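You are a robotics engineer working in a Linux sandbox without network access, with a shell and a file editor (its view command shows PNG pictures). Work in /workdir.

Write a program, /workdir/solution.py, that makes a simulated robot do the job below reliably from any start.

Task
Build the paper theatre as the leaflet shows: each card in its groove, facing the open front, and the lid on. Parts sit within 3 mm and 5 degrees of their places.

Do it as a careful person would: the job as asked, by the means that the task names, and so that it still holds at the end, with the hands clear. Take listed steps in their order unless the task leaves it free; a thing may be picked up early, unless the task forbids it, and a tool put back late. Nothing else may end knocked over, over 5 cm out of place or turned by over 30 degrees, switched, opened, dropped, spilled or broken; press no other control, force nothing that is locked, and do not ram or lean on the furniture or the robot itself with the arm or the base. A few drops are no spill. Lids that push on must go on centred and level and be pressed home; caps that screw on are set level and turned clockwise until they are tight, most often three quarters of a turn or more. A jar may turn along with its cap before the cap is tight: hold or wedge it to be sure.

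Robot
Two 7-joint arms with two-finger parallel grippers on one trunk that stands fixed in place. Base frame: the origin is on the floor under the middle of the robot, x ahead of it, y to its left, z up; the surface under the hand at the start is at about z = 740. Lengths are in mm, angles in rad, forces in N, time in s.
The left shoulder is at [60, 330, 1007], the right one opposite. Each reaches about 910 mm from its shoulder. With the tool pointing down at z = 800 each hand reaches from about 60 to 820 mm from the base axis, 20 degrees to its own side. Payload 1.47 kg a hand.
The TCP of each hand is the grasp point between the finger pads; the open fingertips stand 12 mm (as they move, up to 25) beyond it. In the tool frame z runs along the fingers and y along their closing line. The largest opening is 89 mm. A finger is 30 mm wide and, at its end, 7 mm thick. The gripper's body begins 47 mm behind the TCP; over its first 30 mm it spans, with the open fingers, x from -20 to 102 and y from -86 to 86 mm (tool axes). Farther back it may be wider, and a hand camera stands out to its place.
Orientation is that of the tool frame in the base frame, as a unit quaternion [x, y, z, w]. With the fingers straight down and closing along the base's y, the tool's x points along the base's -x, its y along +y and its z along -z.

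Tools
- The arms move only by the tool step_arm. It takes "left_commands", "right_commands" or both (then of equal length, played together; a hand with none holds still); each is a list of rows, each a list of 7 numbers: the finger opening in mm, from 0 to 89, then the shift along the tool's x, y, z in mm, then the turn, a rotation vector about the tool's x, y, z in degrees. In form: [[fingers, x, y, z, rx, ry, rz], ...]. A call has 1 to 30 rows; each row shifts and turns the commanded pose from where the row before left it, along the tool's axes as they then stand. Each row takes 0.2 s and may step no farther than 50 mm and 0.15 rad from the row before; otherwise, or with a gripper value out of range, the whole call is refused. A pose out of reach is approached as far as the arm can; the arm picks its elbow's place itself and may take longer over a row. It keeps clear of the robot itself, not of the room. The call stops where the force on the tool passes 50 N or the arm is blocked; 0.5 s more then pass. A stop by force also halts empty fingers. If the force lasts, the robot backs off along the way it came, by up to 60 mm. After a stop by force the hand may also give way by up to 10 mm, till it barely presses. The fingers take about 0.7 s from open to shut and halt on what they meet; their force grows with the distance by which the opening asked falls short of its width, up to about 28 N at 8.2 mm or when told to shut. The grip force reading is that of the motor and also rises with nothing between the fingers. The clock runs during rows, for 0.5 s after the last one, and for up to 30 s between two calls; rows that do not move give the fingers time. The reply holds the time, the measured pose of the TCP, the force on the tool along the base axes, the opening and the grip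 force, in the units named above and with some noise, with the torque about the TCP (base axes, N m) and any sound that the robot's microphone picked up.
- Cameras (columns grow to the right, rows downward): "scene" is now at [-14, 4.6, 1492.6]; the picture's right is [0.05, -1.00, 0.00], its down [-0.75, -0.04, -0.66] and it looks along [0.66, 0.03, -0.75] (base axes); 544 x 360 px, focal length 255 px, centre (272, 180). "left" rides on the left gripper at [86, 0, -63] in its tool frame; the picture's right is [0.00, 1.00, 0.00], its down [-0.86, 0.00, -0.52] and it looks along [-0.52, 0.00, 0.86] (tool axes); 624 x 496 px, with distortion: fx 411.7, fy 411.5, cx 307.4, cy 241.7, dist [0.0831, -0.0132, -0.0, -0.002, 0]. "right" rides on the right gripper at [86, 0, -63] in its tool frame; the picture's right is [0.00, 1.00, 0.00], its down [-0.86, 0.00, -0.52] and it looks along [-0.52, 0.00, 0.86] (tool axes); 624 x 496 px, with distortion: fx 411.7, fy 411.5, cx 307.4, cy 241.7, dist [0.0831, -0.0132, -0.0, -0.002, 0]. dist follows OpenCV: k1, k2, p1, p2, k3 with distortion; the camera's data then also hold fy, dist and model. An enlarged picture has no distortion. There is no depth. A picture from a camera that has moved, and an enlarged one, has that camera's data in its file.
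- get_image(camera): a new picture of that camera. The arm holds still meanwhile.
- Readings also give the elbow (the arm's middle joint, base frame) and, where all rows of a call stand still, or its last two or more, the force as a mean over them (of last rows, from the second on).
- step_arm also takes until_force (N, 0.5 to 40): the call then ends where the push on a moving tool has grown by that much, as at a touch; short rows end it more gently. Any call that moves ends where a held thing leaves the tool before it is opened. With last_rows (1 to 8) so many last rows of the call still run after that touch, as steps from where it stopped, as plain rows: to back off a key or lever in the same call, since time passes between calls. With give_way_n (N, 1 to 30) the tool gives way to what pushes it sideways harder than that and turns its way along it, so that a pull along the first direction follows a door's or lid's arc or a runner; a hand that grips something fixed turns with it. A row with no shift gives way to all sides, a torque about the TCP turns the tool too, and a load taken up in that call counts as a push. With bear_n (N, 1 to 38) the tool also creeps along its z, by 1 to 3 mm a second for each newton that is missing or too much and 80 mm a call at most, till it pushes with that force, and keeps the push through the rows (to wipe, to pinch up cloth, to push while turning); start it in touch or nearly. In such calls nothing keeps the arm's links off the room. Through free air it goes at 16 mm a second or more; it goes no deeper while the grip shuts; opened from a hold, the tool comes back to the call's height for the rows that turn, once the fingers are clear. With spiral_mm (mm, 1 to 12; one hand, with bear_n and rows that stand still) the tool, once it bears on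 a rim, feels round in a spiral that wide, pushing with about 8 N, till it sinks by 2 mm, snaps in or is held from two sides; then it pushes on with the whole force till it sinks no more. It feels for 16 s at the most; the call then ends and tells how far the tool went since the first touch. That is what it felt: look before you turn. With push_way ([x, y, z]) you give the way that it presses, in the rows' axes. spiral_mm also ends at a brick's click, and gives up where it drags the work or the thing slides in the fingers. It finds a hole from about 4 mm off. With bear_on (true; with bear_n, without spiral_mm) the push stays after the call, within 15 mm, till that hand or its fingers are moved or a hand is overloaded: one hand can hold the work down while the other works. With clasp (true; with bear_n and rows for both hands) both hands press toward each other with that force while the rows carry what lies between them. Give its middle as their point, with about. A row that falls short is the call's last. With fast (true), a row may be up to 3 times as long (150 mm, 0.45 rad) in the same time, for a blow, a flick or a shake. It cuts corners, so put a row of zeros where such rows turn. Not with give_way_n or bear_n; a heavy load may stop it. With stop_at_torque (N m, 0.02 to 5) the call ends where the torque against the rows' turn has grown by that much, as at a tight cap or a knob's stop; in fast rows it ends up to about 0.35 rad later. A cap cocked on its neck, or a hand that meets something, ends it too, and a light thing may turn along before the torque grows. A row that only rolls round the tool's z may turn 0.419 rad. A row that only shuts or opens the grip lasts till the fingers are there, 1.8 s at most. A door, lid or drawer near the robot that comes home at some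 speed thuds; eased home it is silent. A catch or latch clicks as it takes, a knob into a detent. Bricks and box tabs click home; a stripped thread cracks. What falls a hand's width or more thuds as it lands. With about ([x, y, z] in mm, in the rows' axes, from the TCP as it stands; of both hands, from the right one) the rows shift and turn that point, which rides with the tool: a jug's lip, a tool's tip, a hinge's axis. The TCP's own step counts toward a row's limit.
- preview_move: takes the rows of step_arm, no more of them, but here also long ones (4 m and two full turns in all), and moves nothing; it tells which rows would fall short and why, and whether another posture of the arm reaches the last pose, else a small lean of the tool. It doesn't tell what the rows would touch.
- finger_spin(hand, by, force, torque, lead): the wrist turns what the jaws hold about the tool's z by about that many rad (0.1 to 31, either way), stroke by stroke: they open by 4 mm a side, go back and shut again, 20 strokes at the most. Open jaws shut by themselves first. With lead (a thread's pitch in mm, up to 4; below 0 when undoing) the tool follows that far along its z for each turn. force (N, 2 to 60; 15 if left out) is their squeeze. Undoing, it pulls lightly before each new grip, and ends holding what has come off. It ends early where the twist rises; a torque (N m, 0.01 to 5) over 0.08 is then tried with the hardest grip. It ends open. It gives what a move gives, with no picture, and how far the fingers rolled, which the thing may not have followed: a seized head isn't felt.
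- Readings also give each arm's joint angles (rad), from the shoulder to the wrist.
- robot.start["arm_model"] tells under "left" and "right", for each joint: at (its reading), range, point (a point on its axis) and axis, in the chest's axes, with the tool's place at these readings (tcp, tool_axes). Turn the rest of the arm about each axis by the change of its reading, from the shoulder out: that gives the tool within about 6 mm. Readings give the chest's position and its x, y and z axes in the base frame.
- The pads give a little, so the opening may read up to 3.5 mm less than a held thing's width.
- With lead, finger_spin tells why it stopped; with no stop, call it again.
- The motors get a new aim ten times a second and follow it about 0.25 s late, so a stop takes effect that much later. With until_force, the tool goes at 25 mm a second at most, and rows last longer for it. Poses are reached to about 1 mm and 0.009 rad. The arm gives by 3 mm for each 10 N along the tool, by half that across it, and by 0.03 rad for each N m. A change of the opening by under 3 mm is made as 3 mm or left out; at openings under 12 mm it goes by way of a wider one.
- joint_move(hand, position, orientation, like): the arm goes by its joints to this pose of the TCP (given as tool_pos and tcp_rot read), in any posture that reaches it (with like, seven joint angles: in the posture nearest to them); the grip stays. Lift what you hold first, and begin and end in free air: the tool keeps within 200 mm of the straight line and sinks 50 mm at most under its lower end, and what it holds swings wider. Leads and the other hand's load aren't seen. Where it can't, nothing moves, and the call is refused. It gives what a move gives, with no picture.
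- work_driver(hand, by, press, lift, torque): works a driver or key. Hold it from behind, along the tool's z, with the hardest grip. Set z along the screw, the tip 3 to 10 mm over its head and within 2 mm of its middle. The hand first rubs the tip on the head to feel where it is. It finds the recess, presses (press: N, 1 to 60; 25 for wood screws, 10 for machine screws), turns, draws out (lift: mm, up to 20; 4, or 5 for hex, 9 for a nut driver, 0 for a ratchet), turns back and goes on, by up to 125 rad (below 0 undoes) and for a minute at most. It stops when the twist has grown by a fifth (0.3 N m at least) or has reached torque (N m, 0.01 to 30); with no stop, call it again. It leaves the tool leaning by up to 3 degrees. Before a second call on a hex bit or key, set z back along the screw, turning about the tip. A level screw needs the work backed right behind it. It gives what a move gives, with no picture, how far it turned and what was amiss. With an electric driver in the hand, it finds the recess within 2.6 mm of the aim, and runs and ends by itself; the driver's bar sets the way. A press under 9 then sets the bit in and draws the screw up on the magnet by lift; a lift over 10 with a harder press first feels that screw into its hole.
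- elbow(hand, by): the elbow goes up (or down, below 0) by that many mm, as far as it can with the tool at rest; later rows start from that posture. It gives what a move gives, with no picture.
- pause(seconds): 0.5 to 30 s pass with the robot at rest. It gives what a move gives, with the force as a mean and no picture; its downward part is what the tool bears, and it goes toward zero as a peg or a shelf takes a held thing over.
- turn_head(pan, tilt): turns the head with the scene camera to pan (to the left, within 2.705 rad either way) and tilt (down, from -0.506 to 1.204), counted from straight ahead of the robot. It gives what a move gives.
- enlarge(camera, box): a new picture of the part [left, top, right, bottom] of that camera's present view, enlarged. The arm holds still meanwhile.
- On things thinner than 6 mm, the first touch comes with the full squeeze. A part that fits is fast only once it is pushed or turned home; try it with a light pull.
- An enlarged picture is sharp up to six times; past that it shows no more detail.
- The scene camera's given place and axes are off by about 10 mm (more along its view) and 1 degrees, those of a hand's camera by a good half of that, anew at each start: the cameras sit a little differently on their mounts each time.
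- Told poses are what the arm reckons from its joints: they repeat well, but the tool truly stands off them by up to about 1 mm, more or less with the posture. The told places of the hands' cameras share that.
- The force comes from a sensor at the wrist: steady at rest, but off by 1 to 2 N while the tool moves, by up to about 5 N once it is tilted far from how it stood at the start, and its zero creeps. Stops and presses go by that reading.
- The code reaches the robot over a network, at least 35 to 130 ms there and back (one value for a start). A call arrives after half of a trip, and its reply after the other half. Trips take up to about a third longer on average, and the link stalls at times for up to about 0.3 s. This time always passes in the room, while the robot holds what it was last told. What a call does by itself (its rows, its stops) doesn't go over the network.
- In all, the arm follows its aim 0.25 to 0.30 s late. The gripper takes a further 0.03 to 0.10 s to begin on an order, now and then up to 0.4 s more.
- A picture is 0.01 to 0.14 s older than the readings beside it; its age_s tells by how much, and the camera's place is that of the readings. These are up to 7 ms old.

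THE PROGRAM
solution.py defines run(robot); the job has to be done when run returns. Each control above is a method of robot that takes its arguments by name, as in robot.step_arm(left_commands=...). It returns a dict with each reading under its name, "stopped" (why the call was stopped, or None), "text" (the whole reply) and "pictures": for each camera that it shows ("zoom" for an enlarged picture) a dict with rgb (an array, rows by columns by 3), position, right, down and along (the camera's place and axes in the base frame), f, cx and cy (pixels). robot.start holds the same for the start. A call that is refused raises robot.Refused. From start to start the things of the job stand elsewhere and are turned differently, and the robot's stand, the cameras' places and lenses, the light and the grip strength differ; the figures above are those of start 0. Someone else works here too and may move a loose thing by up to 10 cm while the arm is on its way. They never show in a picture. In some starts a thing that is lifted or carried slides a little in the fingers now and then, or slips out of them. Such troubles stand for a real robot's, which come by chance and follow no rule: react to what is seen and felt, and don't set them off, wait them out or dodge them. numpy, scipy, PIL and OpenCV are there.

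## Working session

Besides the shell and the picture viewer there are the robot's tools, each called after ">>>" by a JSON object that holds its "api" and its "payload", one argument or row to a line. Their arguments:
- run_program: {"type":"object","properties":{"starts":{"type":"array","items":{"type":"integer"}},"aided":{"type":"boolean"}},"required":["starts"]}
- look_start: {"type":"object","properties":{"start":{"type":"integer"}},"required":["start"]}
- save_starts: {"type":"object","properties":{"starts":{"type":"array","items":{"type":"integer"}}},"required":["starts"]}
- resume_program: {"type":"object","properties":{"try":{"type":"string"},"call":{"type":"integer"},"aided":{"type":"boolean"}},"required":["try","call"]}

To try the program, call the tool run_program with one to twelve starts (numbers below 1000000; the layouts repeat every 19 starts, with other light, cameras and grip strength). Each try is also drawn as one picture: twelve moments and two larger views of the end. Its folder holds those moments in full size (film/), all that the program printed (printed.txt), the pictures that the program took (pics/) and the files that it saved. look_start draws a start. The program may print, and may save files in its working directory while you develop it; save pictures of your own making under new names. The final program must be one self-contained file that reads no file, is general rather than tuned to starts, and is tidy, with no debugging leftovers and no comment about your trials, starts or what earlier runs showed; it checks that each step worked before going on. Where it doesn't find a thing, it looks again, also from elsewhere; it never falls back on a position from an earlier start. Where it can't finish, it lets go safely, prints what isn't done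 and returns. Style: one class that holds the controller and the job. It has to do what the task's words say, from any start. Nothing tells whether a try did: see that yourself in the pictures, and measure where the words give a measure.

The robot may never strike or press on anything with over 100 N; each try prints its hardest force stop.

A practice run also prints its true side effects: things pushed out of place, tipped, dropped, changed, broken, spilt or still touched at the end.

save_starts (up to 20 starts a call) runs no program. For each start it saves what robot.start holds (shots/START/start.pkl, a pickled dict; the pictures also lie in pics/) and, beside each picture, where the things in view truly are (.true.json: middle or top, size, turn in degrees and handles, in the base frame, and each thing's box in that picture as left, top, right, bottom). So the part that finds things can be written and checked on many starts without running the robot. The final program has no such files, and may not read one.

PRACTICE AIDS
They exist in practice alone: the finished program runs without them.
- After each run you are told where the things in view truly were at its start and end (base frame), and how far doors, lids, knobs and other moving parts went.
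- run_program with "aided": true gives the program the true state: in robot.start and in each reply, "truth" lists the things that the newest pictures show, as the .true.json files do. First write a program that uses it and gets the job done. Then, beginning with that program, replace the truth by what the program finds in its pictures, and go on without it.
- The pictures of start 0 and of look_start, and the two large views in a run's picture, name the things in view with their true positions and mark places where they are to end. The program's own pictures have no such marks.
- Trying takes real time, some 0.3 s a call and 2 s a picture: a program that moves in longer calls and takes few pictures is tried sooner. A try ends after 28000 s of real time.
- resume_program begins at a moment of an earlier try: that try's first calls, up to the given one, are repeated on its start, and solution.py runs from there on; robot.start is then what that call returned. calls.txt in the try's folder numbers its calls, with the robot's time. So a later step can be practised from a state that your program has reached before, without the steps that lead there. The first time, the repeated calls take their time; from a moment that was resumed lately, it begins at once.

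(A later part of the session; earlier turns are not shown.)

```bash
cd /workdir/dev; cat p6_recover.py p7_main.py
```

```text
    # ------------------------------------------------- finding a fallen card

    def things(self, fallen):
        """What stands on the table beside a fallen part, each with its pose."""
        things = [(name, pose) for name, pose in self.place.items() if name != fallen]
        for board, stands in STANDS.items():
            things += [(name, self.place[board] @ frame((x, y, BOARD + CARD[2])))
                       for name, (x, y) in stands.items() if name in self.waiting and name != fallen]
        return things

    def note_places(self):
        """Notes where the lid and the two boards with their stands are."""
        self.place["lid"] = next(self.sightings("lid"))
        for board, stands in STANDS.items():
            name, (x, y) = next(iter(stands.items()))
            self.place[board] = levelled(next(self.sightings("standing " + name))) @ frame((-x, -y, 0))

    def check_places(self):
        """Looks from the head whether the loose things are still where they were."""
        self.park_hands()
        for name, pose in self.place.items():
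            view = self.zoom(pose[:3, 3], 640)
            sure, seen = self.locate(view, name, pose, 120, 45, STANDING)
            if sure > 0.6 and (apart(pose, seen) > (6, 3)).any():
                self.place[name] = levelled(seen, pose[2, 3])

    def zones(self):
        """Places to search: where a part was last, and then all over the table."""
        zones = [np.array([x, y, TABLE]) for x in (380, 650) for y in (-300, -30, 240, 510)]
        return [self.last_seen, *sorted(zones, key=lambda zone: norm(zone - self.last_seen))]

    def look_around(self, point, rolls):
        """Pictures of a place from several sides."""
        hand = self.nearer_hand(frame(point))
        line = (point - self.arm[hand]["shoulder"])[:2]
        point = [*(point[:2] + line * max(330 / norm(line) - 1, 0)), TABLE + 260]
        self.opening[hand] = OPEN
        return [self.hover(hand, point, heading(line) + 180 + roll, back=60) for roll in rolls]

    def distance_field(self, views, name, grid):
        """How far each point lies outside the space that has a card's colour in all views."""
        gaps, cap = [], 20.0
        for view in views:
            local = carry(inv(self.eye(view)), grid)
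            pixels = project(view, local)
            inside = ((pixels > 0) & (pixels < np.array(view["image"].shape[1::-1]) - 1)).all(-1)
            gaps.append(np.where(inside, sample(colour_distance(view, name), pixels) * local[..., 2], np.nan))
        gaps = np.array(gaps)
        near = ((gaps < cap).sum(0) >= 2) & (grid[..., 2] > TABLE - 1)
        for view, gap in zip(views, gaps):
            shown = self.unhidden(view, self.eye(view), grid[near], self.things(name))
            gap[near] = np.where(shown | (gap[near] < 0), gap[near], np.nan)
        field = np.clip(np.nan_to_num(gaps, nan=-cap).max(0), -cap, cap)
        return np.where(near, np.where(np.isfinite(gaps).sum(0) >= 2, field, cap / 2), cap)

    def coloured_share(self, views, name, pose):
        """How much of a card's border, where it should be in sight, has the card's colour."""
        points, hits = carry(pose, card_ring(4, 10)), []
        for view in views:
            eye = self.eye(view)
            shown = points[self.unhidden(view, eye, points, self.things(name))]
            if len(shown):
                hits += list(sample(colour_distance(view, name), project(view, carry(inv(eye), shown))) < 0.005)
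        return sum(hits) / max(len(hits), 50)

    def search_views(self, views, name, middle, span):
        """How surely, and in what pose, a card lies in any way within span of a place."""
        step = span / 45.0
        low = np.array([*(middle[:2] - span), TABLE + 1 - step])
        grid = low + step * np.stack(np.mgrid[:91, :91, :int(230 / step)], -1)
        field = self.distance_field(views, name, grid)
        seeds, guesses = grid[np.abs(field) < step / 2], []
        for pose in fit_outline(field, low, step, seeds) if len(seeds) > 20 else ():
            if len(guesses) < 5 and all(norm(pose[:3, 3] - other[:3, 3]) > 8 for other in guesses):
                guesses.append(pose)
        if norm((self.place["case"][:3, 3] - middle)[:2]) < span:
            guesses += [self.place["case"] @ self.seat(other) for other in self.waiting]
        best = 0.0, None
        for pose in guesses:
            (pose,), (share,), _ = self.fit(views, [(name, pose, FALLEN)], reaches=(10, 7, 5, 3, 2),
                                            screens=self.things(name))
            best = max(best, (share * self.coloured_share(views, name, pose), pose), key=lambda result: result[0])
        return best

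    def find_fallen(self, name):
        """Searches for a card; gives its pose, but for which edge is its top and which face its front."""
        for zone in self.zones():
            views = self.look_around(zone, (-120, 0, 120))
            sure, card = self.search_views(views, name, zone, 220)
            if sure > 0.2 and (sure < 0.75 or norm((card[:3, 3] - zone)[:2]) > 110):
                views += self.look_around(card[:3, 3], (150, 60, -60, -150))
                sure, card = self.search_views(views, name, card[:3, 3], 140)
            if sure > 0.5:
                break
        else:
            raise LookupError(f"the {name} card was not found")
        loose = [(thing, pose, STANDING / 2) for thing, pose in self.place.items()]
        cards = [(name, card)] + [thing for thing in self.things(name) if thing[0] in ORDER]
        poses, shares, _ = self.fit(views, loose, reaches=(12, 8, 5, 3, 2), screens=cards)
        self.note("refined", shares, [inv(a[1]) @ b for a, b in zip(loose, poses)])
        self.place.update({thing[0]: pose for thing, pose, share in zip(loose, poses, shares) if share > 0.45})
        self.last_seen = card[:3, 3]
        return card if card[2, 1] > 0 else card @ frame(turn=(0, 0, 180))

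    # ---------------------------------------------- picking a fallen card up

    def relief(self, fallen):
        """Heights of the table, of the things on it, of the robot and of the walls about it."""
        big, small = (self.place[board][:3, 3] for board in STANDS)
        back = max(big[0], small[0])
        walls = [((back + 190, small[1] + 20, 0), (1200, big[1], 1500)), ((back + 330, -900, 0), (1200, 900, 1500)),
                 ((0, -900, 0), (1200, small[1] - 320, 1500))]
        return relief_of([(pose, self.models[name]["boxes"]) for name, pose in self.things(fallen)]
                         + [(np.eye(4), BODY + walls), (self.table, [((0, -1200, -30), (1200, 1200, 0))])])

    def grasps(self, relief, card):
        """Holds on a lying or leaning card that keep the hand clear of everything, as (hand, hold), the best first."""
        poses = card @ np.array([hold.pose for hold in self.card_holds])
        openings = np.array([hold.opening for hold in self.card_holds])
        needed = np.array([-1.0 if hold.scoop else 1.5 for hold in self.card_holds])
        steepest = np.array([(0.76 if hold.depth >= DEEP else 0.7) if hold.scoop else 1.0
                             for hold in self.card_holds])
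        room = np.full(len(poses), -np.inf)
        for opening in set(openings):
            chosen = (openings == opening) & (-poses[:, 2, 2] > 0.4) & (-poses[:, 2, 2] <= steepest)
            room[chosen] = 4
            for back in (0, 15, 35):
                way = poses[chosen] @ frame((0, 0, -back))
                room[chosen] = np.minimum(room[chosen], headroom(relief, way, *hand_outline(opening)))
                chosen &= room > needed
        found = []
        for hand in SIDE:
            fits = (room > needed) & self.can_reach(hand, poses) & self.can_reach(hand, poses @ frame((0, 0, -35)))
            costs = norm(poses[:, :3, 3] - self.arm[hand]["shoulder"], axis=1) / 30 + 30 * poses[:, 2, 2] - 3 * room
            found += [(costs[i] + self.card_holds[i].cost, hand, i) for i in np.flatnonzero(fits)]
        return [(hand, self.card_holds[i]) for _, hand, i in sorted(found)]

    def untried(self, pose):
        return all(norm((pose - other)[:3, 3]) > 15 for other in self.tried)

    def best_grasp(self, relief, card):
        """The best new hold that an arm can get to, as (hand, hold), or None."""
        grasps = [(hand, hold) for hand, hold in self.grasps(relief, card) if self.untried(card @ hold.pose)]
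        for hand, hold in grasps[:4] + grasps[4::len(grasps) // 10 + 1]:
            pose = card @ hold.pose
            if self.can_get_to(hand, pose @ frame((0, 0, -30)), pose):
                return hand, hold
        return None

    def draw_near(self, hand, name, card, pose):
        """Stops short of a pose by a card and looks again; gives the card's pose, or None if it is gone."""
        self.park(OTHER[hand])
        self.travel(hand, pose @ frame((0, 0, -30)))
        (card,), (share,), _ = self.fit([self.look(hand)], [(name, card, FALLEN / 4)],
                                        reaches=(14, 8, 5, 3), screens=self.things(name))
        return card if share > 0.35 else None

    def stand_up(self, hand, card, hold, inward):
        """Swings a card whose edge lies on a fingertip up about its far edge, and slides the finger down behind it."""
        start, length = self.aim[hand], hold.scoop
        slope, height = np.arcsin(card[:3, 1] @ inward), length - PINCH - 2
        shifts = [length * ((np.cos(slope) - np.cos(swing)) * inward + (np.sin(swing) - np.sin(slope)) * UP)
                  + 9 * (swing - slope) * inward
                  for swing in np.linspace(slope, np.arcsin(height / (length - hold.depth)), 12)]
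        last = shifted(start, shifts[-1][2] * UP + (length * np.cos(slope) - 0.25 * height) * inward)
        tip = carry(last, (0, -np.sign(last[2, 1]) * hold.opening / 2, FINGERTIP))
        steep = turned(last, np.cross(UP, inward) * (70 + np.degrees(np.arcsin(start[2, 2]))), tip)
        self.move(hand, *[shifted(start, shift) for shift in shifts], last, self.leaned(hand, steep, about=tip), step=4)

    def pick_up(self, name, card, hand, hold):
        """Takes a fallen card by a hold and lifts it clear; tells whether the hand has it."""
        self.opening[hand] = hold.opening
        card = self.draw_near(hand, name, card, card @ hold.pose)
        if card is None:
            return False
        grasp = card @ hold.pose
        inward = grasp[:3, 2] * (1, 1, 0) / norm(grasp[:2, 2]) if hold.scoop else np.zeros(3)
        self.tried.append(grasp)
        self.move(hand, shifted(grasp @ frame((0, 0, -30)), -3 * inward))
        self.move(hand, shifted(grasp @ frame((0, 0, 2.5 if hold.scoop else 0)), -3 * inward), step=2.5, until=3)
        short = self.tool(hand)[2, 3] - grasp[2, 3]
        self.note("short", short)
        if short < 0.4 * hold.depth + 1:
            self.move(hand, shifted(grasp, UP * short + 3 * inward), step=2.5)
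            if hold.scoop and hold.depth < DEEP:
                self.stand_up(hand, card, hold, inward)
            self.note("raised", hand)
            self.grip(hand, 0.0)
        if self.holds(hand) and self.state[hand + "_finger_gap"] < (12 if hold.scoop else 4):
            self.move(hand, self.leaned(hand, shifted(self.aim[hand], 70 * UP + 14 * inward)), step=3)
        if not self.holds(hand) or self.state[hand + "_finger_gap"] > 2.3:
            self.let_go(hand)
            return False
        high = shifted(self.aim[hand], UP * (TABLE + 280 - self.aim[hand][2, 3]))
        return self.move(hand, self.leaned(hand, high), step=15)

    # ------------------------------------ sliding a card to where it is taken

    def table_edge(self, view, side):
        """Points of the table's front edge; it is first picked up where it shows against the robot's dark trunk."""
        grid = np.stack(np.meshgrid(np.arange(140, 380.0), np.arange(30, 270, 10) * side, TABLE), -1)[:, :, 0]
        light = sample(tone(view, "light"), project(view, carry(inv(self.eye(view)), grid)))
        rise = int(np.median(np.argmax(light[:7] > np.percentile(light, 85) - 0.7, axis=1)))
        if not 10 < rise < 220:
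            raise RuntimeError("the table's edge was not found")
        near = np.arange(rise - 7, rise + 8)
        return grid[np.arange(len(grid)), near[np.argmax(light[:, near + 2] - light[:, near - 2], axis=1)]]

    def measure_table(self, name):
        """Finds the table's front edge, and the places along it where a hand gets under a card."""
        self.opening = dict.fromkeys(SIDE, OPEN)
        points = np.vstack([self.table_edge(self.hover(hand, (400, 130 * side, TABLE + 260), 180), side)
                            for hand, side in SIDE.items()])
        slope, middle = siegelslopes(points[:, 0], points[:, 1])
        self.table = upright((middle, 0, TABLE), -np.degrees(np.arctan(slope)))
        relief = self.relief(name)
        tried = [settled(relief, carry(self.table, (18, y, 0)), 90) for y in (-100, -50, 0, 50, 100, 550)]
        self.edge_places = np.array([card[1, 3] for card in tried if self.best_grasp(relief, card)] + [600])

    def slides(self, relief, name, card):
        """Yields the shifts that a card can make without climbing, each with the spots that it may be pressed on.

        Such a spot is the middle of the solid sky, or lies on a card's border over level ground.
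        """
        middle, yaw, ring = card[:3, 3], heading(card[:3, 0]), card_ring(0, 15)
        spots = carry(card, [(0, 0, 0), *card_ring(4, 5)])
        ground = height_at(relief, spots)
        for turn in np.arange(0, 360, 22.5):
            moves = np.arange(0, 125, 6.0)[:, None] * upright(0, yaw + turn)[:3, 0]
            level = (spots[:, 2] - ground < 3) & (np.abs(height_at(relief, spots + moves[:, None]) - ground) < 1.5)
            level[:, 0] = name == "sky"
            level = np.logical_and.accumulate(level)
            on_table = carry(inv(self.table), middle + moves)
            reach = norm((middle + moves - self.arm[self.nearer_hand(card)]["shoulder"])[:, :2], axis=1)
            free = level.any(1) & (on_table[:, 0] > 12) & (on_table[:, 1] < 630) & (reach < max(reach[0], 800))
            under = height_at(relief, carry(card, ring) + moves[:, None])
            for i in range(1, np.argmin([*free[1:], False]) + 1):
                if (steps := under[i] > under[i - 1] + 3.5).any():
                    before = settled(relief, middle + moves[i - 2], yaw) if i > 2 else card
                    if (under[i] > carry(before, ring)[:, 2] + 2)[steps].any():
                        break
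                if i > 1:
                    yield moves[i], spots[level[i]]

    def press(self, relief, card, shift, spots):
        """A hand and the poses in which its shut fingertips slide a card by one of the spots, or None."""
        tip = np.array([(x, y, fingertip(0)) for x in (-15, 15) for y in (-6.5, 6.5)])
        along = np.abs(card[:3, [0, 2]].T @ shift) / norm(shift)
        local = np.abs(carry(inv(card), spots))[:, [0, 2]] > CARD[[0, 2]] - 5
        order = np.argsort((spots - card[:3, 3]) @ shift / norm(shift) + 150 * local @ along)
        near = self.nearer_hand(card)
        for spot, hand, roll in product(spots[order], (near, OTHER[near]), (0, 180, 90, 270, 45, 135, 225, 315)):
            with suppress(RuntimeError):
                ends = [self.leaned(hand, pointing_down(spot + end + UP * FINGERTIP, heading(shift) + roll))
                        for end in (0, shift)]
                pose = min(ends, key=lambda end: -end[2, 2])
                corners = carry(pose, tip)
                lowest = corners[corners[:, 2] < corners[:, 2].min() + 1].mean(0)
                poses = np.array([shifted(pose, at + UP - lowest) for at in np.linspace(spot, spot + shift, 12)])
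                if (pose[2, 2] < -0.82 and self.untried(poses[0])
                        and (headroom(relief, poses, *hand_outline(0)) > -1).all()
                        and self.can_reach(hand, shifted(poses, pose[:3, 2] * -8)).all()
                        and (hand == near or self.can_get_to(hand, poses[0], poses[-1]))):
                    return hand, poses[0], poses[-1]
        return None

    def plan_route(self, relief, name, card, visited):
        """The ends of a few slides that lead to a new place in and around which the card can be taken."""
        yaw, cell = heading(card[:3, 0]), 9.0

        def cell_of(place):
            return round(place[0] / cell), round(place[1] / cell)

        @cache
        def can_take(x, y):
            pose = settled(relief, cell * np.array([x, y, 0]), yaw)
            rim = carry(pose, card_ring(0, 9))
            return ((rim[:, 2] - height_at(relief, rim) > 5).sum() > 2
                    and (rim[:, 2].max() > TABLE + 4 or np.abs(self.edge_places - cell * y).min() < 30)
                    and len(self.grasps(relief, pose)) > 1)

        queue, seen = [(0.0, 0, [], None)], set(map(cell_of, visited))
        best, budget = (0, []), 6000
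        while queue and budget > 0 and best[0] < 5:
            _, _, route, slide = heappop(queue)
            budget -= 10 if best[0] else 1
            if len(route) == 1 and not self.press(relief, card, *slide):
                continue
            pose = settled(relief, route[-1], yaw) if route else card
            x, y = cell_of(pose[:3, 3])
            if route and can_take(x, y):
                around = sum(can_take(x + i, y + j) for i, j in ((0, 0), (1, 0), (-1, 0), (0, 1), (0, -1)))
                best = max(best, (around, route), key=lambda result: result[0])
            for shift, spots in self.slides(relief, name, pose):
                end = pose[:3, 3] + shift
                if cell_of(end) not in seen:
                    seen.add(cell_of(end))
                    rest = np.hypot(end[0] - self.table[0, 3], np.abs(self.edge_places - end[1]).min()) / 90
                    cost = len(route) + norm(shift) / 1000 + (rest if height_at(relief, end) <= TABLE else 0)
                    heappush(queue, (cost, len(seen), [*route, end], (shift, spots)))
        return best[1]

    def next_stroke(self, relief, name, card, route):
        """The stroke that brings a card farthest along a route, which loses the stages passed; or None."""
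        slides = list(self.slides(relief, name, card))
        for stage in reversed(range(len(route))):
            way = (route[stage] - card[:3, 3])[:2]
            for shift, spots in sorted(slides, key=lambda slide: norm(slide[0][:2] - way))[:3]:
                on_route = norm(shift[:2] - way) < min(0.4 * norm(way), 20)
                if on_route and (stroke := self.press(relief, card, shift, spots)):
                    del route[:stage]
                    return stroke
        return None

    def drag(self, name, card, hand, first, last):
        """Presses on a card with the shut fingertips and slides it slowly over the ground."""
        self.opening[hand] = 0.0
        seen = self.draw_near(hand, name, card, first)
        if seen is not None and norm((seen - card)[:2, 3]) < 4:
            self.tried.append(first)
            self.move(hand, shifted(first, UP * 6))
            touched = not self.move(hand, shifted(first, UP * -5), step=1.5, until=3)
            off = self.tool(hand)[2, 3] - first[2, 3]
            self.note("touched", touched, off)
            if touched and abs(off) < 4:
                self.move(hand, *[shifted(pose, UP * (off - 2.2)) for pose in (first, last)], step=2.5)
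                self.note("dragged", self.state[hand + "_wrist_force"])
                self.last_seen = card[:3, 3] + (last - first)[:3, 3]
            self.move(hand, self.aim[hand] @ frame((0, 0, -25)), step=5)
        self.opening[hand] = OPEN

    def recover_card(self, name):
        """Takes up a card that has fallen or stuck; gives the hand that has it."""
        self.tried, visited, route = [], [], []
        for _ in range(50):
            card = self.find_fallen(name)
            visited.append(card[:3, 3])
            grasp = self.best_grasp(self.relief(name), card)
            self.note("grasp", grasp)
            if grasp:
                if self.pick_up(name, card, *grasp):
                    return grasp[0]
                continue
            if self.edge_places is None:
                self.measure_table(name)
            relief = self.relief(name)
            stroke = self.next_stroke(relief, name, card, route)
            if not stroke:
                route = self.plan_route(relief, name, card, visited)
                stroke = self.next_stroke(relief, name, card, route)
            if stroke:
                self.drag(name, card, *stroke)
            elif self.tried:
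                self.tried, visited = [], []
            else:
                break
        raise LookupError(f"the {name} card could not be taken up")

    # ------------------------------------------ turning a card the right way

    def meeting_pose(self, hand, flip=180):
        """Where a hand holds a card in the air for the head to see and the other hand to take."""
        middle = frame((430, 0, TABLE + 240), (-45 * SIDE[hand], 0, 0))
        return middle @ pointing_down(UP * 55, 90 * SIDE[hand] + flip)

    def show(self, hand, name, held, pose):
        """Holds a card before the head; gives the picture and the card's pose in the hand."""
        self.travel(hand, pose)
        if not self.holds(hand):
            raise RuntimeError(f"the {name} card slipped out of the fingers")
        card = self.tool(hand) @ held
        view = self.zoom(card[:3, 3], 330)
        sure, card = self.locate(view, name, card, 60, 90, PINCHED, axes=card[:3, [2, 0, 1]])
        if sure < 0.5:
            raise RuntimeError(f"the {name} card was not made out in the hand")
        return view, inv(self.tool(hand)) @ card

    def read_faces(self, hand, name):
        """Looks at both faces of a held card; gives its pose in the hand with top and front right."""
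        colour, having, lacking = MARKS[name]
        held, readings = inv(edge_hold(0, 0)), []
        for flip in (0, 180):
            view, held = self.show(hand, name, held, self.meeting_pose(hand, flip))
            for turn in ((0, 0, 0), (180, 0, 0), (0, 180, 0), (0, 0, 180)):
                local = inv(self.eye(view)) @ self.tool(hand) @ held @ frame(turn=turn)
                if local[:3, 1] @ local[:3, 3] > 0:
                    shades = [sample(tone(view, colour), project(view, carry(local, np.insert(marks, 1, 0, 1)))).mean()
                              for marks in (having, lacking)]
                    readings.append((shades[0] - shades[1], turn))
        self.note("faces", name, readings)
        return held @ frame(turn=max(readings)[1])

    def hand_over(self, hand, name, held, edge):
        """The other hand takes a held card by the middle of an edge; gives the card's pose in it."""
        taker = OTHER[hand]
        holds = [edge_hold(edge, flip) for flip in (0, 180)]
        hold = min(holds, key=lambda hold: (self.meeting_pose(taker) @ inv(held @ hold))[2, 2])
        _, held = self.show(hand, name, held, self.meeting_pose(taker) @ inv(held @ hold))
        grasp = self.tool(hand) @ held @ hold
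        self.opening[taker] = 30.0
        self.move(taker, grasp @ frame((0, 0, -120)), grasp @ frame((0, 0, -40)))
        if not (self.move(taker, grasp, step=5, until=4) and self.grip(taker, 0.0) > 0.5):
            self.let_go(taker)
            raise RuntimeError(f"the {name} card was not handed over")
        self.note("both", self.state["left_wrist_force"], self.state["right_wrist_force"])
        self.grip(hand, 30.0)
        self.move(hand, self.aim[hand] @ frame((0, 0, -90)))
        self.park(hand)
        return inv(hold)

    def regain_card(self, name):
        """Gets a card, held askew or fallen, well by its top edge; gives the hand and the card's pose in it."""
        self.check_places()
        hand = next(filter(self.holds, SIDE), None) or self.recover_card(name)
        held = self.read_faces(hand, name)
        for _ in range(4):
            tip, axis = carry(inv(held), (0, 0, FINGERTIP)), inv(held)[:3, 2]
            if abs(tip[0]) < 25 and 10 < CARD[2] - tip[2] < 30 and -axis[2] > 0.93:
                return hand, held
            outward = [card_edge(edge)[:3, 2] for edge in range(4)]
            edge = min((0, 1, 3), key=lambda edge: abs(outward[edge] @ axis) - 0.3 * (edge == 0))
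            hand, held = OTHER[hand], self.hand_over(hand, name, held, edge)
        raise RuntimeError(f"the {name} card could not be turned upright")

    # ----------------------------------------------------------------- the job

    def get_ready(self):
        for hand in SIDE:
            self.unfold(hand)
        self.state = self.robot.turn_head(pan=0.1, tilt=0.85)
        self.overview = self.look("scene")
        self.survey()
        self.set_out_case()
        self.survey()
        self.note_places()

    def build(self):
        try:
            self.get_ready()
            for name in ORDER:
                self.install_card(name)
            self.install_lid()
            print("The theatre is built.")
        except Exception as trouble:
            print(f"Given up, as {trouble}. Not in place: {', '.join([*self.waiting, 'lid'])}.")
        for hand in SIDE:
            with suppress(RuntimeError, self.robot.Refused):
                if self.holds(hand):
                    self.let_go(hand)
                self.park(hand)


def run(robot):
    Theatre(robot).build()
```

```bash
cd /workdir/dev; cat p5_job.py
```

```text
    # --------------------------------------------------------- finding parts

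    def nearer_hand(self, pose):
        return min(SIDE, key=lambda hand: norm(pose[:3, 3] - self.arm[hand]["shoulder"]))

    def park(self, hand):
        try:
            if norm(self.tool(hand)[:3, 3] - self.parking(hand)[:3, 3]) > 10:
                self.travel(hand, self.parking(hand))
        except RuntimeError:
            self.unfold(hand)
        if np.abs(np.array(self.state[hand + "_joint angles"])[[0, 2, 4]]).max() > 1.0:
            self.unfold(hand)

    def park_hands(self):
        for hand in sorted(SIDE, key=lambda hand: self.tool(hand)[2, 3]):
            self.park(hand)

    def way_to(self, hand, pose, height=TRAVEL):
        """Up, across above everything on the table, and down to a pose."""
        return [self.leaned(hand, shifted(end, UP * (height - end[2, 3])))
                for end in (self.tool(hand), pose) if end[2, 3] < height - 5] + [pose]

    def travel(self, hand, pose, height=TRAVEL):
        return self.move(hand, *self.way_to(hand, pose, height))

    def can_get_to(self, hand, first, last):
        """Parks the other hand and asks the robot whether this one would travel to a pose and on to another."""
        self.park(OTHER[hand])
        rows = np.array(self.rows(hand, [*self.way_to(hand, first), last], 200.0, 30.0)).tolist()
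        try:
            return "fall short" not in self.robot.preview_move(**{hand + "_commands": rows})["text"]
        except self.robot.Refused:
            return False

    def hover(self, hand, point, yaw, aside=0.0, back=20.0):
        """Brings the hand over a point so that its camera has what lies below in view."""
        self.park(OTHER[hand])
        self.travel(hand, self.leaned(hand, pointing_down(point, yaw) @ frame((back, aside, 0))))
        return self.look(hand)

    def survey(self, by_hand=False):
        """Pictures of the whole table, each with the place that it shows."""
        if by_hand:
            zones = [(x, y, TABLE + 290) for y in (450, 200, -50, -300) for x in (450, 680)]
            self.tiles = [(self.hover("left" if y > 0 else "right", (x, y, z), 180), (x, y))
                          for x, y, z in zones]
        self.park_hands()
        if not by_hand:
            self.tiles = [(self.zoom((640, y, TABLE + 40), 640), (640, y)) for y in (420, 80, -260)]

    def sightings(self, name):
        """Yields where a part seems to be: by the last survey first, then by new ones."""
        height = {"case": 0.0, "lid": BOARD + LID_HEIGHT}.get(name, BOARD + CARD[2])
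        swing = 180 if name in ("case", "lid") else 60
        for attempt in range(4):
            if attempt:
                self.survey(by_hand=attempt == 2)
            jitter = upright((3 * attempt, 3 * attempt, TABLE + height), 2 * attempt - 90)
            lifts = np.arange(-attempt, attempt + 1) * 12
            sure, pose = max((self.locate(view, name, shifted(jitter, (*zone, 0)), 260, swing, ROUGH, lifts)
                              for view, zone in self.tiles), key=lambda result: result[0])
            if sure > (0.5 if attempt < 2 else 0.35):
                yield levelled(pose, TABLE + height)
        raise RuntimeError(f"the {name} was not found")

    def calibrate(self, hand):
        """Looks at the case from four sides, for its place and for how the hand's camera sits."""
        views, seen = [], []
        case, lifts = self.place["case"], np.arange(-45, 46, 4.5)
        for yaw, aside in ((90, 40), (150, -40), (210, 40), (270, -40))[::SIDE[hand]]:
            views.append(self.hover(hand, carry(case, UP * (CASE_Z + 135)), yaw, aside))
            sure, pose = self.locate(views[-1], "case", case, 56, 15, ROUGH, lifts)
            if sure < 0.7:
                return False
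            seen.append(pose)
            case, lifts = levelled(pose), pose[2, 3] - TABLE + np.arange(-9, 10, 4.5)
        terms = np.vstack([np.c_[view["told"][:3, :3], -np.eye(3)[:, :2]] for view in views])
        gaps = np.concatenate([UP * TABLE - pose[:3, 3] for pose in seen])
        solution = np.linalg.lstsq(terms, gaps, rcond=None)[0]
        if np.abs(terms @ solution - gaps).max() > 3:
            return False
        self.mount[hand] = shifted(self.mount[hand], solution[:3])
        case = upright((*solution[3:], TABLE), yaw_of(case))
        (case,), (share,), self.mount = self.fit(views, [("case", case, STANDING * (1, 1, 0.05, 1, 1, 1))],
                                                 loose={hand: UNKNOWN_MOUNT}, reaches=(8, 6, 4, 3, 2))
        self.place["case"] = case
        return share > 0.7

    def calibrate_head(self):
        """Sets the head's camera by the case, whose place a hand has just measured."""
        case = self.place["case"]
        self.park_hands()
        view = self.zoom(carry(case, UP * 50), 400)
        sure, seen = self.locate(view, "case", case, 56, 10, ROUGH, lifts=range(-36, 37, 9))
        if sure < 0.6:
            return False
        shift = view["told"][:3, :3].T @ (case[:3, 3] - seen[:3, 3])
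        self.mount["scene"] = shifted(self.mount["scene"], shift)
        _, (share,), self.mount = self.fit([view], [("case", case, FIXED)], loose={"scene": UNKNOWN_MOUNT * 2})
        return share > 0.6

    # -------------------------------------------------------------- the case

    def work_place(self):
        """A bare place that both hands reach well, with a clear way to it from the case."""
        view, start = self.look("scene"), self.place["case"][:3, 3]
        corner, cell = np.array([250.0, -350.0, TABLE]), 5.0
        grid = corner + cell * np.stack(np.mgrid[:130, :160, :1], -1)[:, :, 0]
        wooden = sample(tone(view, "wood"), project(view, carry(inv(self.eye(view)), grid)))
        bare = (cv2.blur(wooden, (5, 5)) > 0.3) | (norm(grid - start, axis=2) < 100)
        room = cell * cv2.distanceTransform(bare.astype(np.uint8), cv2.DIST_L2, 5)

        def cost(spot):
            way = sample(room, (line(start, spot, 12) - corner)[:, 1::-1] / cell)
            there = room[tuple(((spot - corner)[:2] / cell).astype(int))]
            return norm(spot[:2] - (450, 30)) + 8 * max(110 - there, 0) + 4 * max(95 - way.min(), 0)

        return upright(min(grid[30:70:2, 40:120:2].reshape(-1, 3), key=cost), -90)

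    def wall_hold(self, hand, goal):
        """The handiest hold on a wall of the case for carrying it to the goal."""
        case, options = self.place["case"], []
        level, side = CASE_Z - 8, (CASE_X + RIB_X) / 2
        for point, yaw, bother in (((0, (CASE_Y + WALL_Y) / 2, level), 0, 0),
                                   ((side, 12, level), 90, 80), ((-side, 12, level), 90, 80)):
            for flip in (0, 180):
                pose = case @ pointing_down(point, yaw + flip)
                along = pose[:3, 0] * np.sign(pose[:3, 0] @ (pose[:3, 3] - self.arm[hand]["shoulder"]))
                try:
                    hold = inv(case) @ shifted(self.leaned(hand, shifted(pose, UP * 40), along), UP * -40)
                except RuntimeError:
                    continue
                (first, roll), (last, end_roll) = (self.split(hand, at @ hold) for at in (case, goal))
                strain = 10 * max(abs(roll) - 140, abs(end_roll) - 140, 0)
                options.append((bother + strain + 10 * norm(first[3:6]) + abs(last[6] - first[6]) / 2,
                                hold, last[6] - first[6]))
        if not options:
            raise RuntimeError("the case is out of reach")
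        return min(options, key=lambda option: option[0])[1:]

    def carry_case(self, hand, goal):
        case = self.place["case"]
        hold, turn = self.wall_hold(hand, goal)
        self.opening[hand] = 34.0
        self.travel(hand, shifted(case @ hold, UP * 42))
        if self.move(hand, case @ hold, step=5, until=5) and self.grip(hand, 0.0) > 3:
            way = [upright(case[:3, 3] + (goal - case)[:3, 3] * part + UP * 20, yaw_of(case) + turn * part)
                   for part in np.linspace(0, 1, int(abs(turn) / 5) + 12)]
            if self.move(hand, *[pose @ hold for pose in way], step=12):
                self.move(hand, goal @ hold, step=4, until=8)
            self.place["case"] = levelled(self.tool(hand) @ inv(hold))
        self.grip(hand, 34.0)
        self.move(hand, self.tool(hand) @ frame((0, 0, -45)), step=15)
        self.opening[hand] = OPEN

    def set_out_case(self):
        """Stands the case between the hands with its open front toward the robot."""
        for _ in range(4):
            with self.trying():
                for case in self.sightings("case"):
                    self.place["case"], hand = case, self.nearer_hand(case)
                    if self.calibrate(hand) and self.calibrate_head():
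                        break
                goal = self.work_place()
                self.carry_case(hand, goal)
                if (self.calibrate(hand) and (apart(goal, self.place["case"]) < (40, 15)).all()
                        and self.calibrate(OTHER[hand]) and self.calibrate_head()):
                    return
            self.empty_hands()
            self.survey()
        raise LookupError("the case could not be set out")

    # ------------------------------------------------------ taking and aiming

    def find(self, name, offset, spread):
        """The hand for a part and the part's pose, as that hand sees it from an offset."""
        for pose in self.sightings(name):
            for _ in range(3):
                hand = self.nearer_hand(pose)
                self.opening[hand] = OPEN
                yaw = 180 if name == "lid" else yaw_of(pose) + (180 if hand == "left" else 0)
                view = self.hover(hand, carry(pose, offset), yaw)
                sure, seen = self.locate(view, name, pose, 48, 25, spread)
                if sure < 0.6:
                    break
                if (apart(pose, seen) < (15, 12)).all():
                    return hand, seen
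                pose = levelled(seen, pose[2, 3])

    def sight(self, hand, name, held):
        """Measures the case and the part held over it, with the head and the hand at once.

        Gives the part's pose in the hand, or None where the two were not both made out.
        """
        case, part = levelled(self.place["case"]), self.tool(hand) @ held
        views = [self.zoom(carry(case, UP * 95), 380), self.look(hand)]
        if name == "lid":
            spread = BY_KNOB
            _, part = self.locate(views[1], name, part, 8, 15, spread, lifts=(-10, -5, 0), axes=part[:3, :3])
        else:
            spread = PINCHED
            _, part = self.locate(views[0], name, part, 24, 25, spread, axes=part[:3, [2, 0, 1]])
        sure, case = self.locate(views[0], "case", case, 12, 5, STANDING, screens=[(name, part)])
        if sure < 0.55:
            wide = self.zoom(carry(case, UP * 50), 640)
            sure, case = self.locate(wide, "case", case, 136, 60, STANDING, screens=[(name, part)])
            if sure > 0.7:
                self.place["case"] = levelled(case)
            return None
        (case, part), shares, _ = self.fit(views, [("case", levelled(case), STANDING), (name, part, spread)],
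                                           loose={"scene": KNOWN_MOUNT}, reaches=(8, 6, 4, 3, 2, 2))
        self.note("sight", name, shares, inv(case) @ part, inv(self.tool(hand)) @ part, case)
        if min(shares) < 0.6:
            return None
        self.place["case"] = case
        return inv(self.tool(hand)) @ part

    def line_up(self, hand, name, held, goal):
        """Steers the held part to a pose in the case's frame; gives its pose in the hand."""
        clearance = 22.0
        for attempt in range(8):
            aim = self.place["case"] @ shifted(goal, UP * clearance) @ inv(held)
            if apart(aim, self.tool(hand))[0] > 50:
                self.travel(hand, aim, height=aim[2, 3] + 4)
            else:
                self.move(hand, aim, step=8)
            if not self.holds(hand):
                raise RuntimeError(f"the {name} slipped out of the fingers")
            seen = self.sight(hand, name, held)
            if seen is None:
                clearance = 24.0 + 3 * attempt
                continue
            held = seen
            if (apart(self.place["case"] @ goal, self.tool(hand) @ held) < (2.5, 1.5)).all():
                return held
            clearance = 0.0
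        raise RuntimeError(f"the {name} could not be lined up with the case")

    def lead(self, hand, held, poses, step, until):
        """Leads the held part through poses in the case's frame, up to a touch."""
        return self.move(hand, *[self.place["case"] @ pose @ inv(held) for pose in poses], step=step, until=until)

    # ------------------------------------------------------------- the cards

    def take_card(self, name):
        """Draws a card from its stand; gives the hand and the card's pose in it."""
        hand, card = self.find("standing " + name, (0, -50, 125), LEANING)
        self.last_seen, hold = card[:3, 3], edge_hold(0, 180 if hand == "left" else 0)
        grasp = self.leaned(hand, card @ hold, card[:3, 1], carry(card, (0, 0, -CARD[2])))
        self.opening[hand] = 30.0 + 2.5 * apart(card @ hold, grasp)[1]
        self.move(hand, self.leaned(hand, grasp @ frame((0, 0, -35))))
        if not self.move(hand, grasp, step=5, until=4) or not 0.6 < self.grip(hand, 0.0) < 4:
            self.let_go(hand)
            raise RuntimeError(f"the {name} card was missed")
        self.move(hand, self.leaned(hand, grasp @ frame((0, 0, -25))), step=5)
        return hand, inv(hold)

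    def insert_card(self, name, hand, held):
        """Dips one corner into the groove, draws it to the wall, and levels the card going down."""
        groove = GROOVES[ORDER.index(name)]

        def dipped(gap, height, tilt=4.0):
            corner = (WALL_X - gap + min(height, 0) * np.tan(np.radians(tilt)), groove, CASE_Z + height)
            return frame(corner, (0, tilt, 0)) @ frame((-CARD[0], 0, CARD[2]))

        for attempt in range(5):
            held = self.line_up(hand, name, held, dipped(2.6, 5))
            level = frame((0, groove, CASE_Z + CARD[2] - 16))
            tips = carry(level @ inv(held), [(-15, 0, FINGERTIP), (15, 0, FINGERTIP)])[:, 2].min() - CASE_Z
            push, free_load = 0.3 + 0.4 * attempt, self.load(hand)
            if (self.lead(hand, held, [dipped(2.6, 5), dipped(2.6, -4)], 1.5, 3.5)
                    and self.lead(hand, held, [dipped(-push, -4), dipped(-push, -12)], 1.5, 7)
                    and self.lead(hand, held, [level, shifted(level, UP * (2.5 - tips))], 4, 9)):
                self.grip(hand, 20.0)
                return
            self.note("blocked", name, inv(self.place["case"]) @ self.tool(hand) @ held)
            held = self.ease_out(hand, name, held, free_load)
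        raise RuntimeError(f"the {name} card would not go into its groove")

    def ease_out(self, hand, name, held, free_load):
        """Squares a card that is cocked between the walls and lifts it out, unless the case comes along."""
        for _ in range(4):
            if not self.holds(hand):
                raise RuntimeError(f"the {name} card slipped out of the fingers")
            seen = self.sight(hand, name, held)
            held = held if seen is None else seen
            card = inv(self.place["case"]) @ self.tool(hand) @ held
            feet = carry(card, CARD * [(-1, 0, -1), (1, 0, -1)])[:, 2]
            self.note("stuck", card, feet - CASE_Z, self.load(hand) - free_load)
            if feet.max() < CASE_Z - 6:
                self.lead(hand, held, [frame((0, card[1, 3], feet.min() + CARD[2]))], 1, 12)
            low = self.aim[hand]
            if all(self.move(hand, shifted(low, UP * rise), step=5) and self.load(hand) < free_load + 1.3
                   for rise in (8, CASE_Z + 22 - feet.min())):
                return held
            self.note("hangs", self.load(hand) - free_load)
            self.move(hand, low, step=3, until=8)
        raise LookupError(f"the {name} card is wedged in the case")

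    def seat(self, name):
        return frame((0, GROOVES[ORDER.index(name)], FLOOR + CARD[2]))

    def card_is_seated(self, name):
        view = self.zoom(carry(self.place["case"], UP * 60), 350)
        _, case = self.locate(view, "case", levelled(self.place["case"]), 12, 5, STANDING)
        (case, card), shares, _ = self.fit([view], [("case", case, STANDING),
                                                    (name, case @ self.seat(name), SLOTTED)])
        self.note("seated", name, shares, inv(case) @ card)
        return min(shares) > 0.5 and (apart(case @ self.seat(name), card) < (2.5, 2)).all()

    def install_card(self, name):
        """Brings a card into its groove, from its stand or from wherever it has got to."""
        self.last_seen = dict(self.things(None))[name][:3, 3]
        for attempt in range(8):
            with self.trying():
                self.insert_card(name, *(self.regain_card(name) if attempt else self.take_card(name)))
            self.park_hands()
            if not any(map(self.holds, SIDE)) and self.card_is_seated(name):
                self.models["case"]["boxes"].append(carry(self.seat(name), [-CARD, CARD]))
                self.waiting.remove(name)
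                return
        raise LookupError(f"the {name} card could not be seated")

    # --------------------------------------------------------------- the lid

    def find_fallen_lid(self):
        """Searches for the lid on the table, on the case and leaning on it; gives a hand and its pose."""
        self.check_places()
        case = levelled(self.place["case"])
        for zone in self.zones():
            views = self.look_around(zone, (-100, 0, 100))
            guesses = [(upright((*zone[:2], TABLE + 18), 0), 200)]
            if norm((case[:3, 3] - zone)[:2]) < 250:
                leaning = [upright(0, yaw) @ frame((0, -105, 65), (50, 0, 0)) for yaw in range(0, 360, 90)]
                guesses += [(case @ pose, 56) for pose in (frame(UP * (CASE_Z + 8)), *leaning)]
            sure, lid = max((self.locate(view, "lid", guess, span, 180, FALLEN, axes=guess[:3, :3])
                             for view in views for guess, span in guesses), key=lambda result: result[0])
            (lid,), (share,), _ = self.fit(views, [("lid", lid, FALLEN)], reaches=(14, 8, 5, 3, 2),
                                           screens=self.things("lid"))
            self.note("fallen lid", sure, share, lid)
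            if min(sure, share) > 0.55:
                self.last_seen = lid[:3, 3]
                return self.nearer_hand(lid), lid
        raise LookupError("the lid was not found")

    def take_lid(self, hand, lid):
        """Lifts the lid by its knob; gives the lid's pose in the hand."""
        case = self.place["case"]
        outline = np.stack(np.mgrid[-45:116:20, -90:91:20, :1], -1).reshape(-1, 3)

        def cost(hold):
            beside = np.abs(carry(inv(case) @ lid @ hold, outline))[:, :2] - (CASE_X, CASE_Y)
            rolls = [abs(self.split(hand, at @ hold)[1]) for at in (lid, case)]
            return max(rolls) + 20 * max(10 - beside.max(1).min(), 0)

        hold = min((pointing_down(UP * (FINGERTIP + 2), yaw) for yaw in range(0, 360, 15)), key=cost)
        self.opening[hand] = 50.0
        self.park(OTHER[hand])
        self.travel(hand, lid @ shifted(hold, UP * 35))
        if not self.move(hand, lid @ hold, step=5, until=5) or not 15 < self.grip(hand, 0.0) < 28:
            self.let_go(hand)
            raise RuntimeError("the lid was missed")
        self.move(hand, shifted(lid @ hold, UP * 20), step=5)
        return inv(hold)

    def put_lid_on(self, hand, held):
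        """Hooks a back corner of the lid over the case's, draws it snug, levels and presses it."""
        def dipped(gap, height, tilt=3.0):
            corner = frame((CASE_X + gap, CASE_Y + gap, CASE_Z + height), (-tilt, tilt, 0))
            return corner @ frame((-CASE_X - LID_PLAY, -CASE_Y - LID_PLAY, LID_HEIGHT))

        for attempt in range(5):
            held = self.line_up(hand, "lid", held, dipped(3, 5))
            pull = 0.2 + 0.3 * attempt
            if (self.lead(hand, held, [dipped(3, 5), dipped(3, -3.5)], 1.5, 4)
                    and self.lead(hand, held, [dipped(-pull, -3.5, tilt) for tilt in (3, 1.5, 0)], 1, 8)):
                self.lead(hand, held, [shifted(LID_HOME, UP * 3), shifted(LID_HOME, UP * -7)], 1, 15)
                self.note("lid down", inv(self.place["case"]) @ self.tool(hand) @ held)
                self.grip(hand, 50.0)
                return
            self.note("blocked lid", inv(self.place["case"]) @ self.tool(hand) @ held)
            self.move(hand, shifted(self.aim[hand], UP * 25), step=5)
        raise RuntimeError("the lid would not go on")

    def lid_is_on(self, hand):
        self.opening[hand], home = OPEN, self.place["case"] @ LID_HOME
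        view = self.hover(hand, carry(home, UP * 146), 180)
        sure, lid = self.locate(view, "lid", home, 12, 5, ROUGH)
        self.note("lid on", sure, inv(home) @ lid)
        return sure > 0.6 and (apart(home, lid) < (2.4, 1.5)).all()

    def install_lid(self):
        self.last_seen = self.place["lid"][:3, 3]
        for attempt in range(8):
            with self.trying():
                hand, lid = self.find_fallen_lid() if attempt else self.find("lid", UP * 170, STANDING)
                self.put_lid_on(hand, self.take_lid(hand, lid))
                if self.lid_is_on(hand):
                    return
            self.empty_hands()
        raise LookupError("the lid could not be put on")
```

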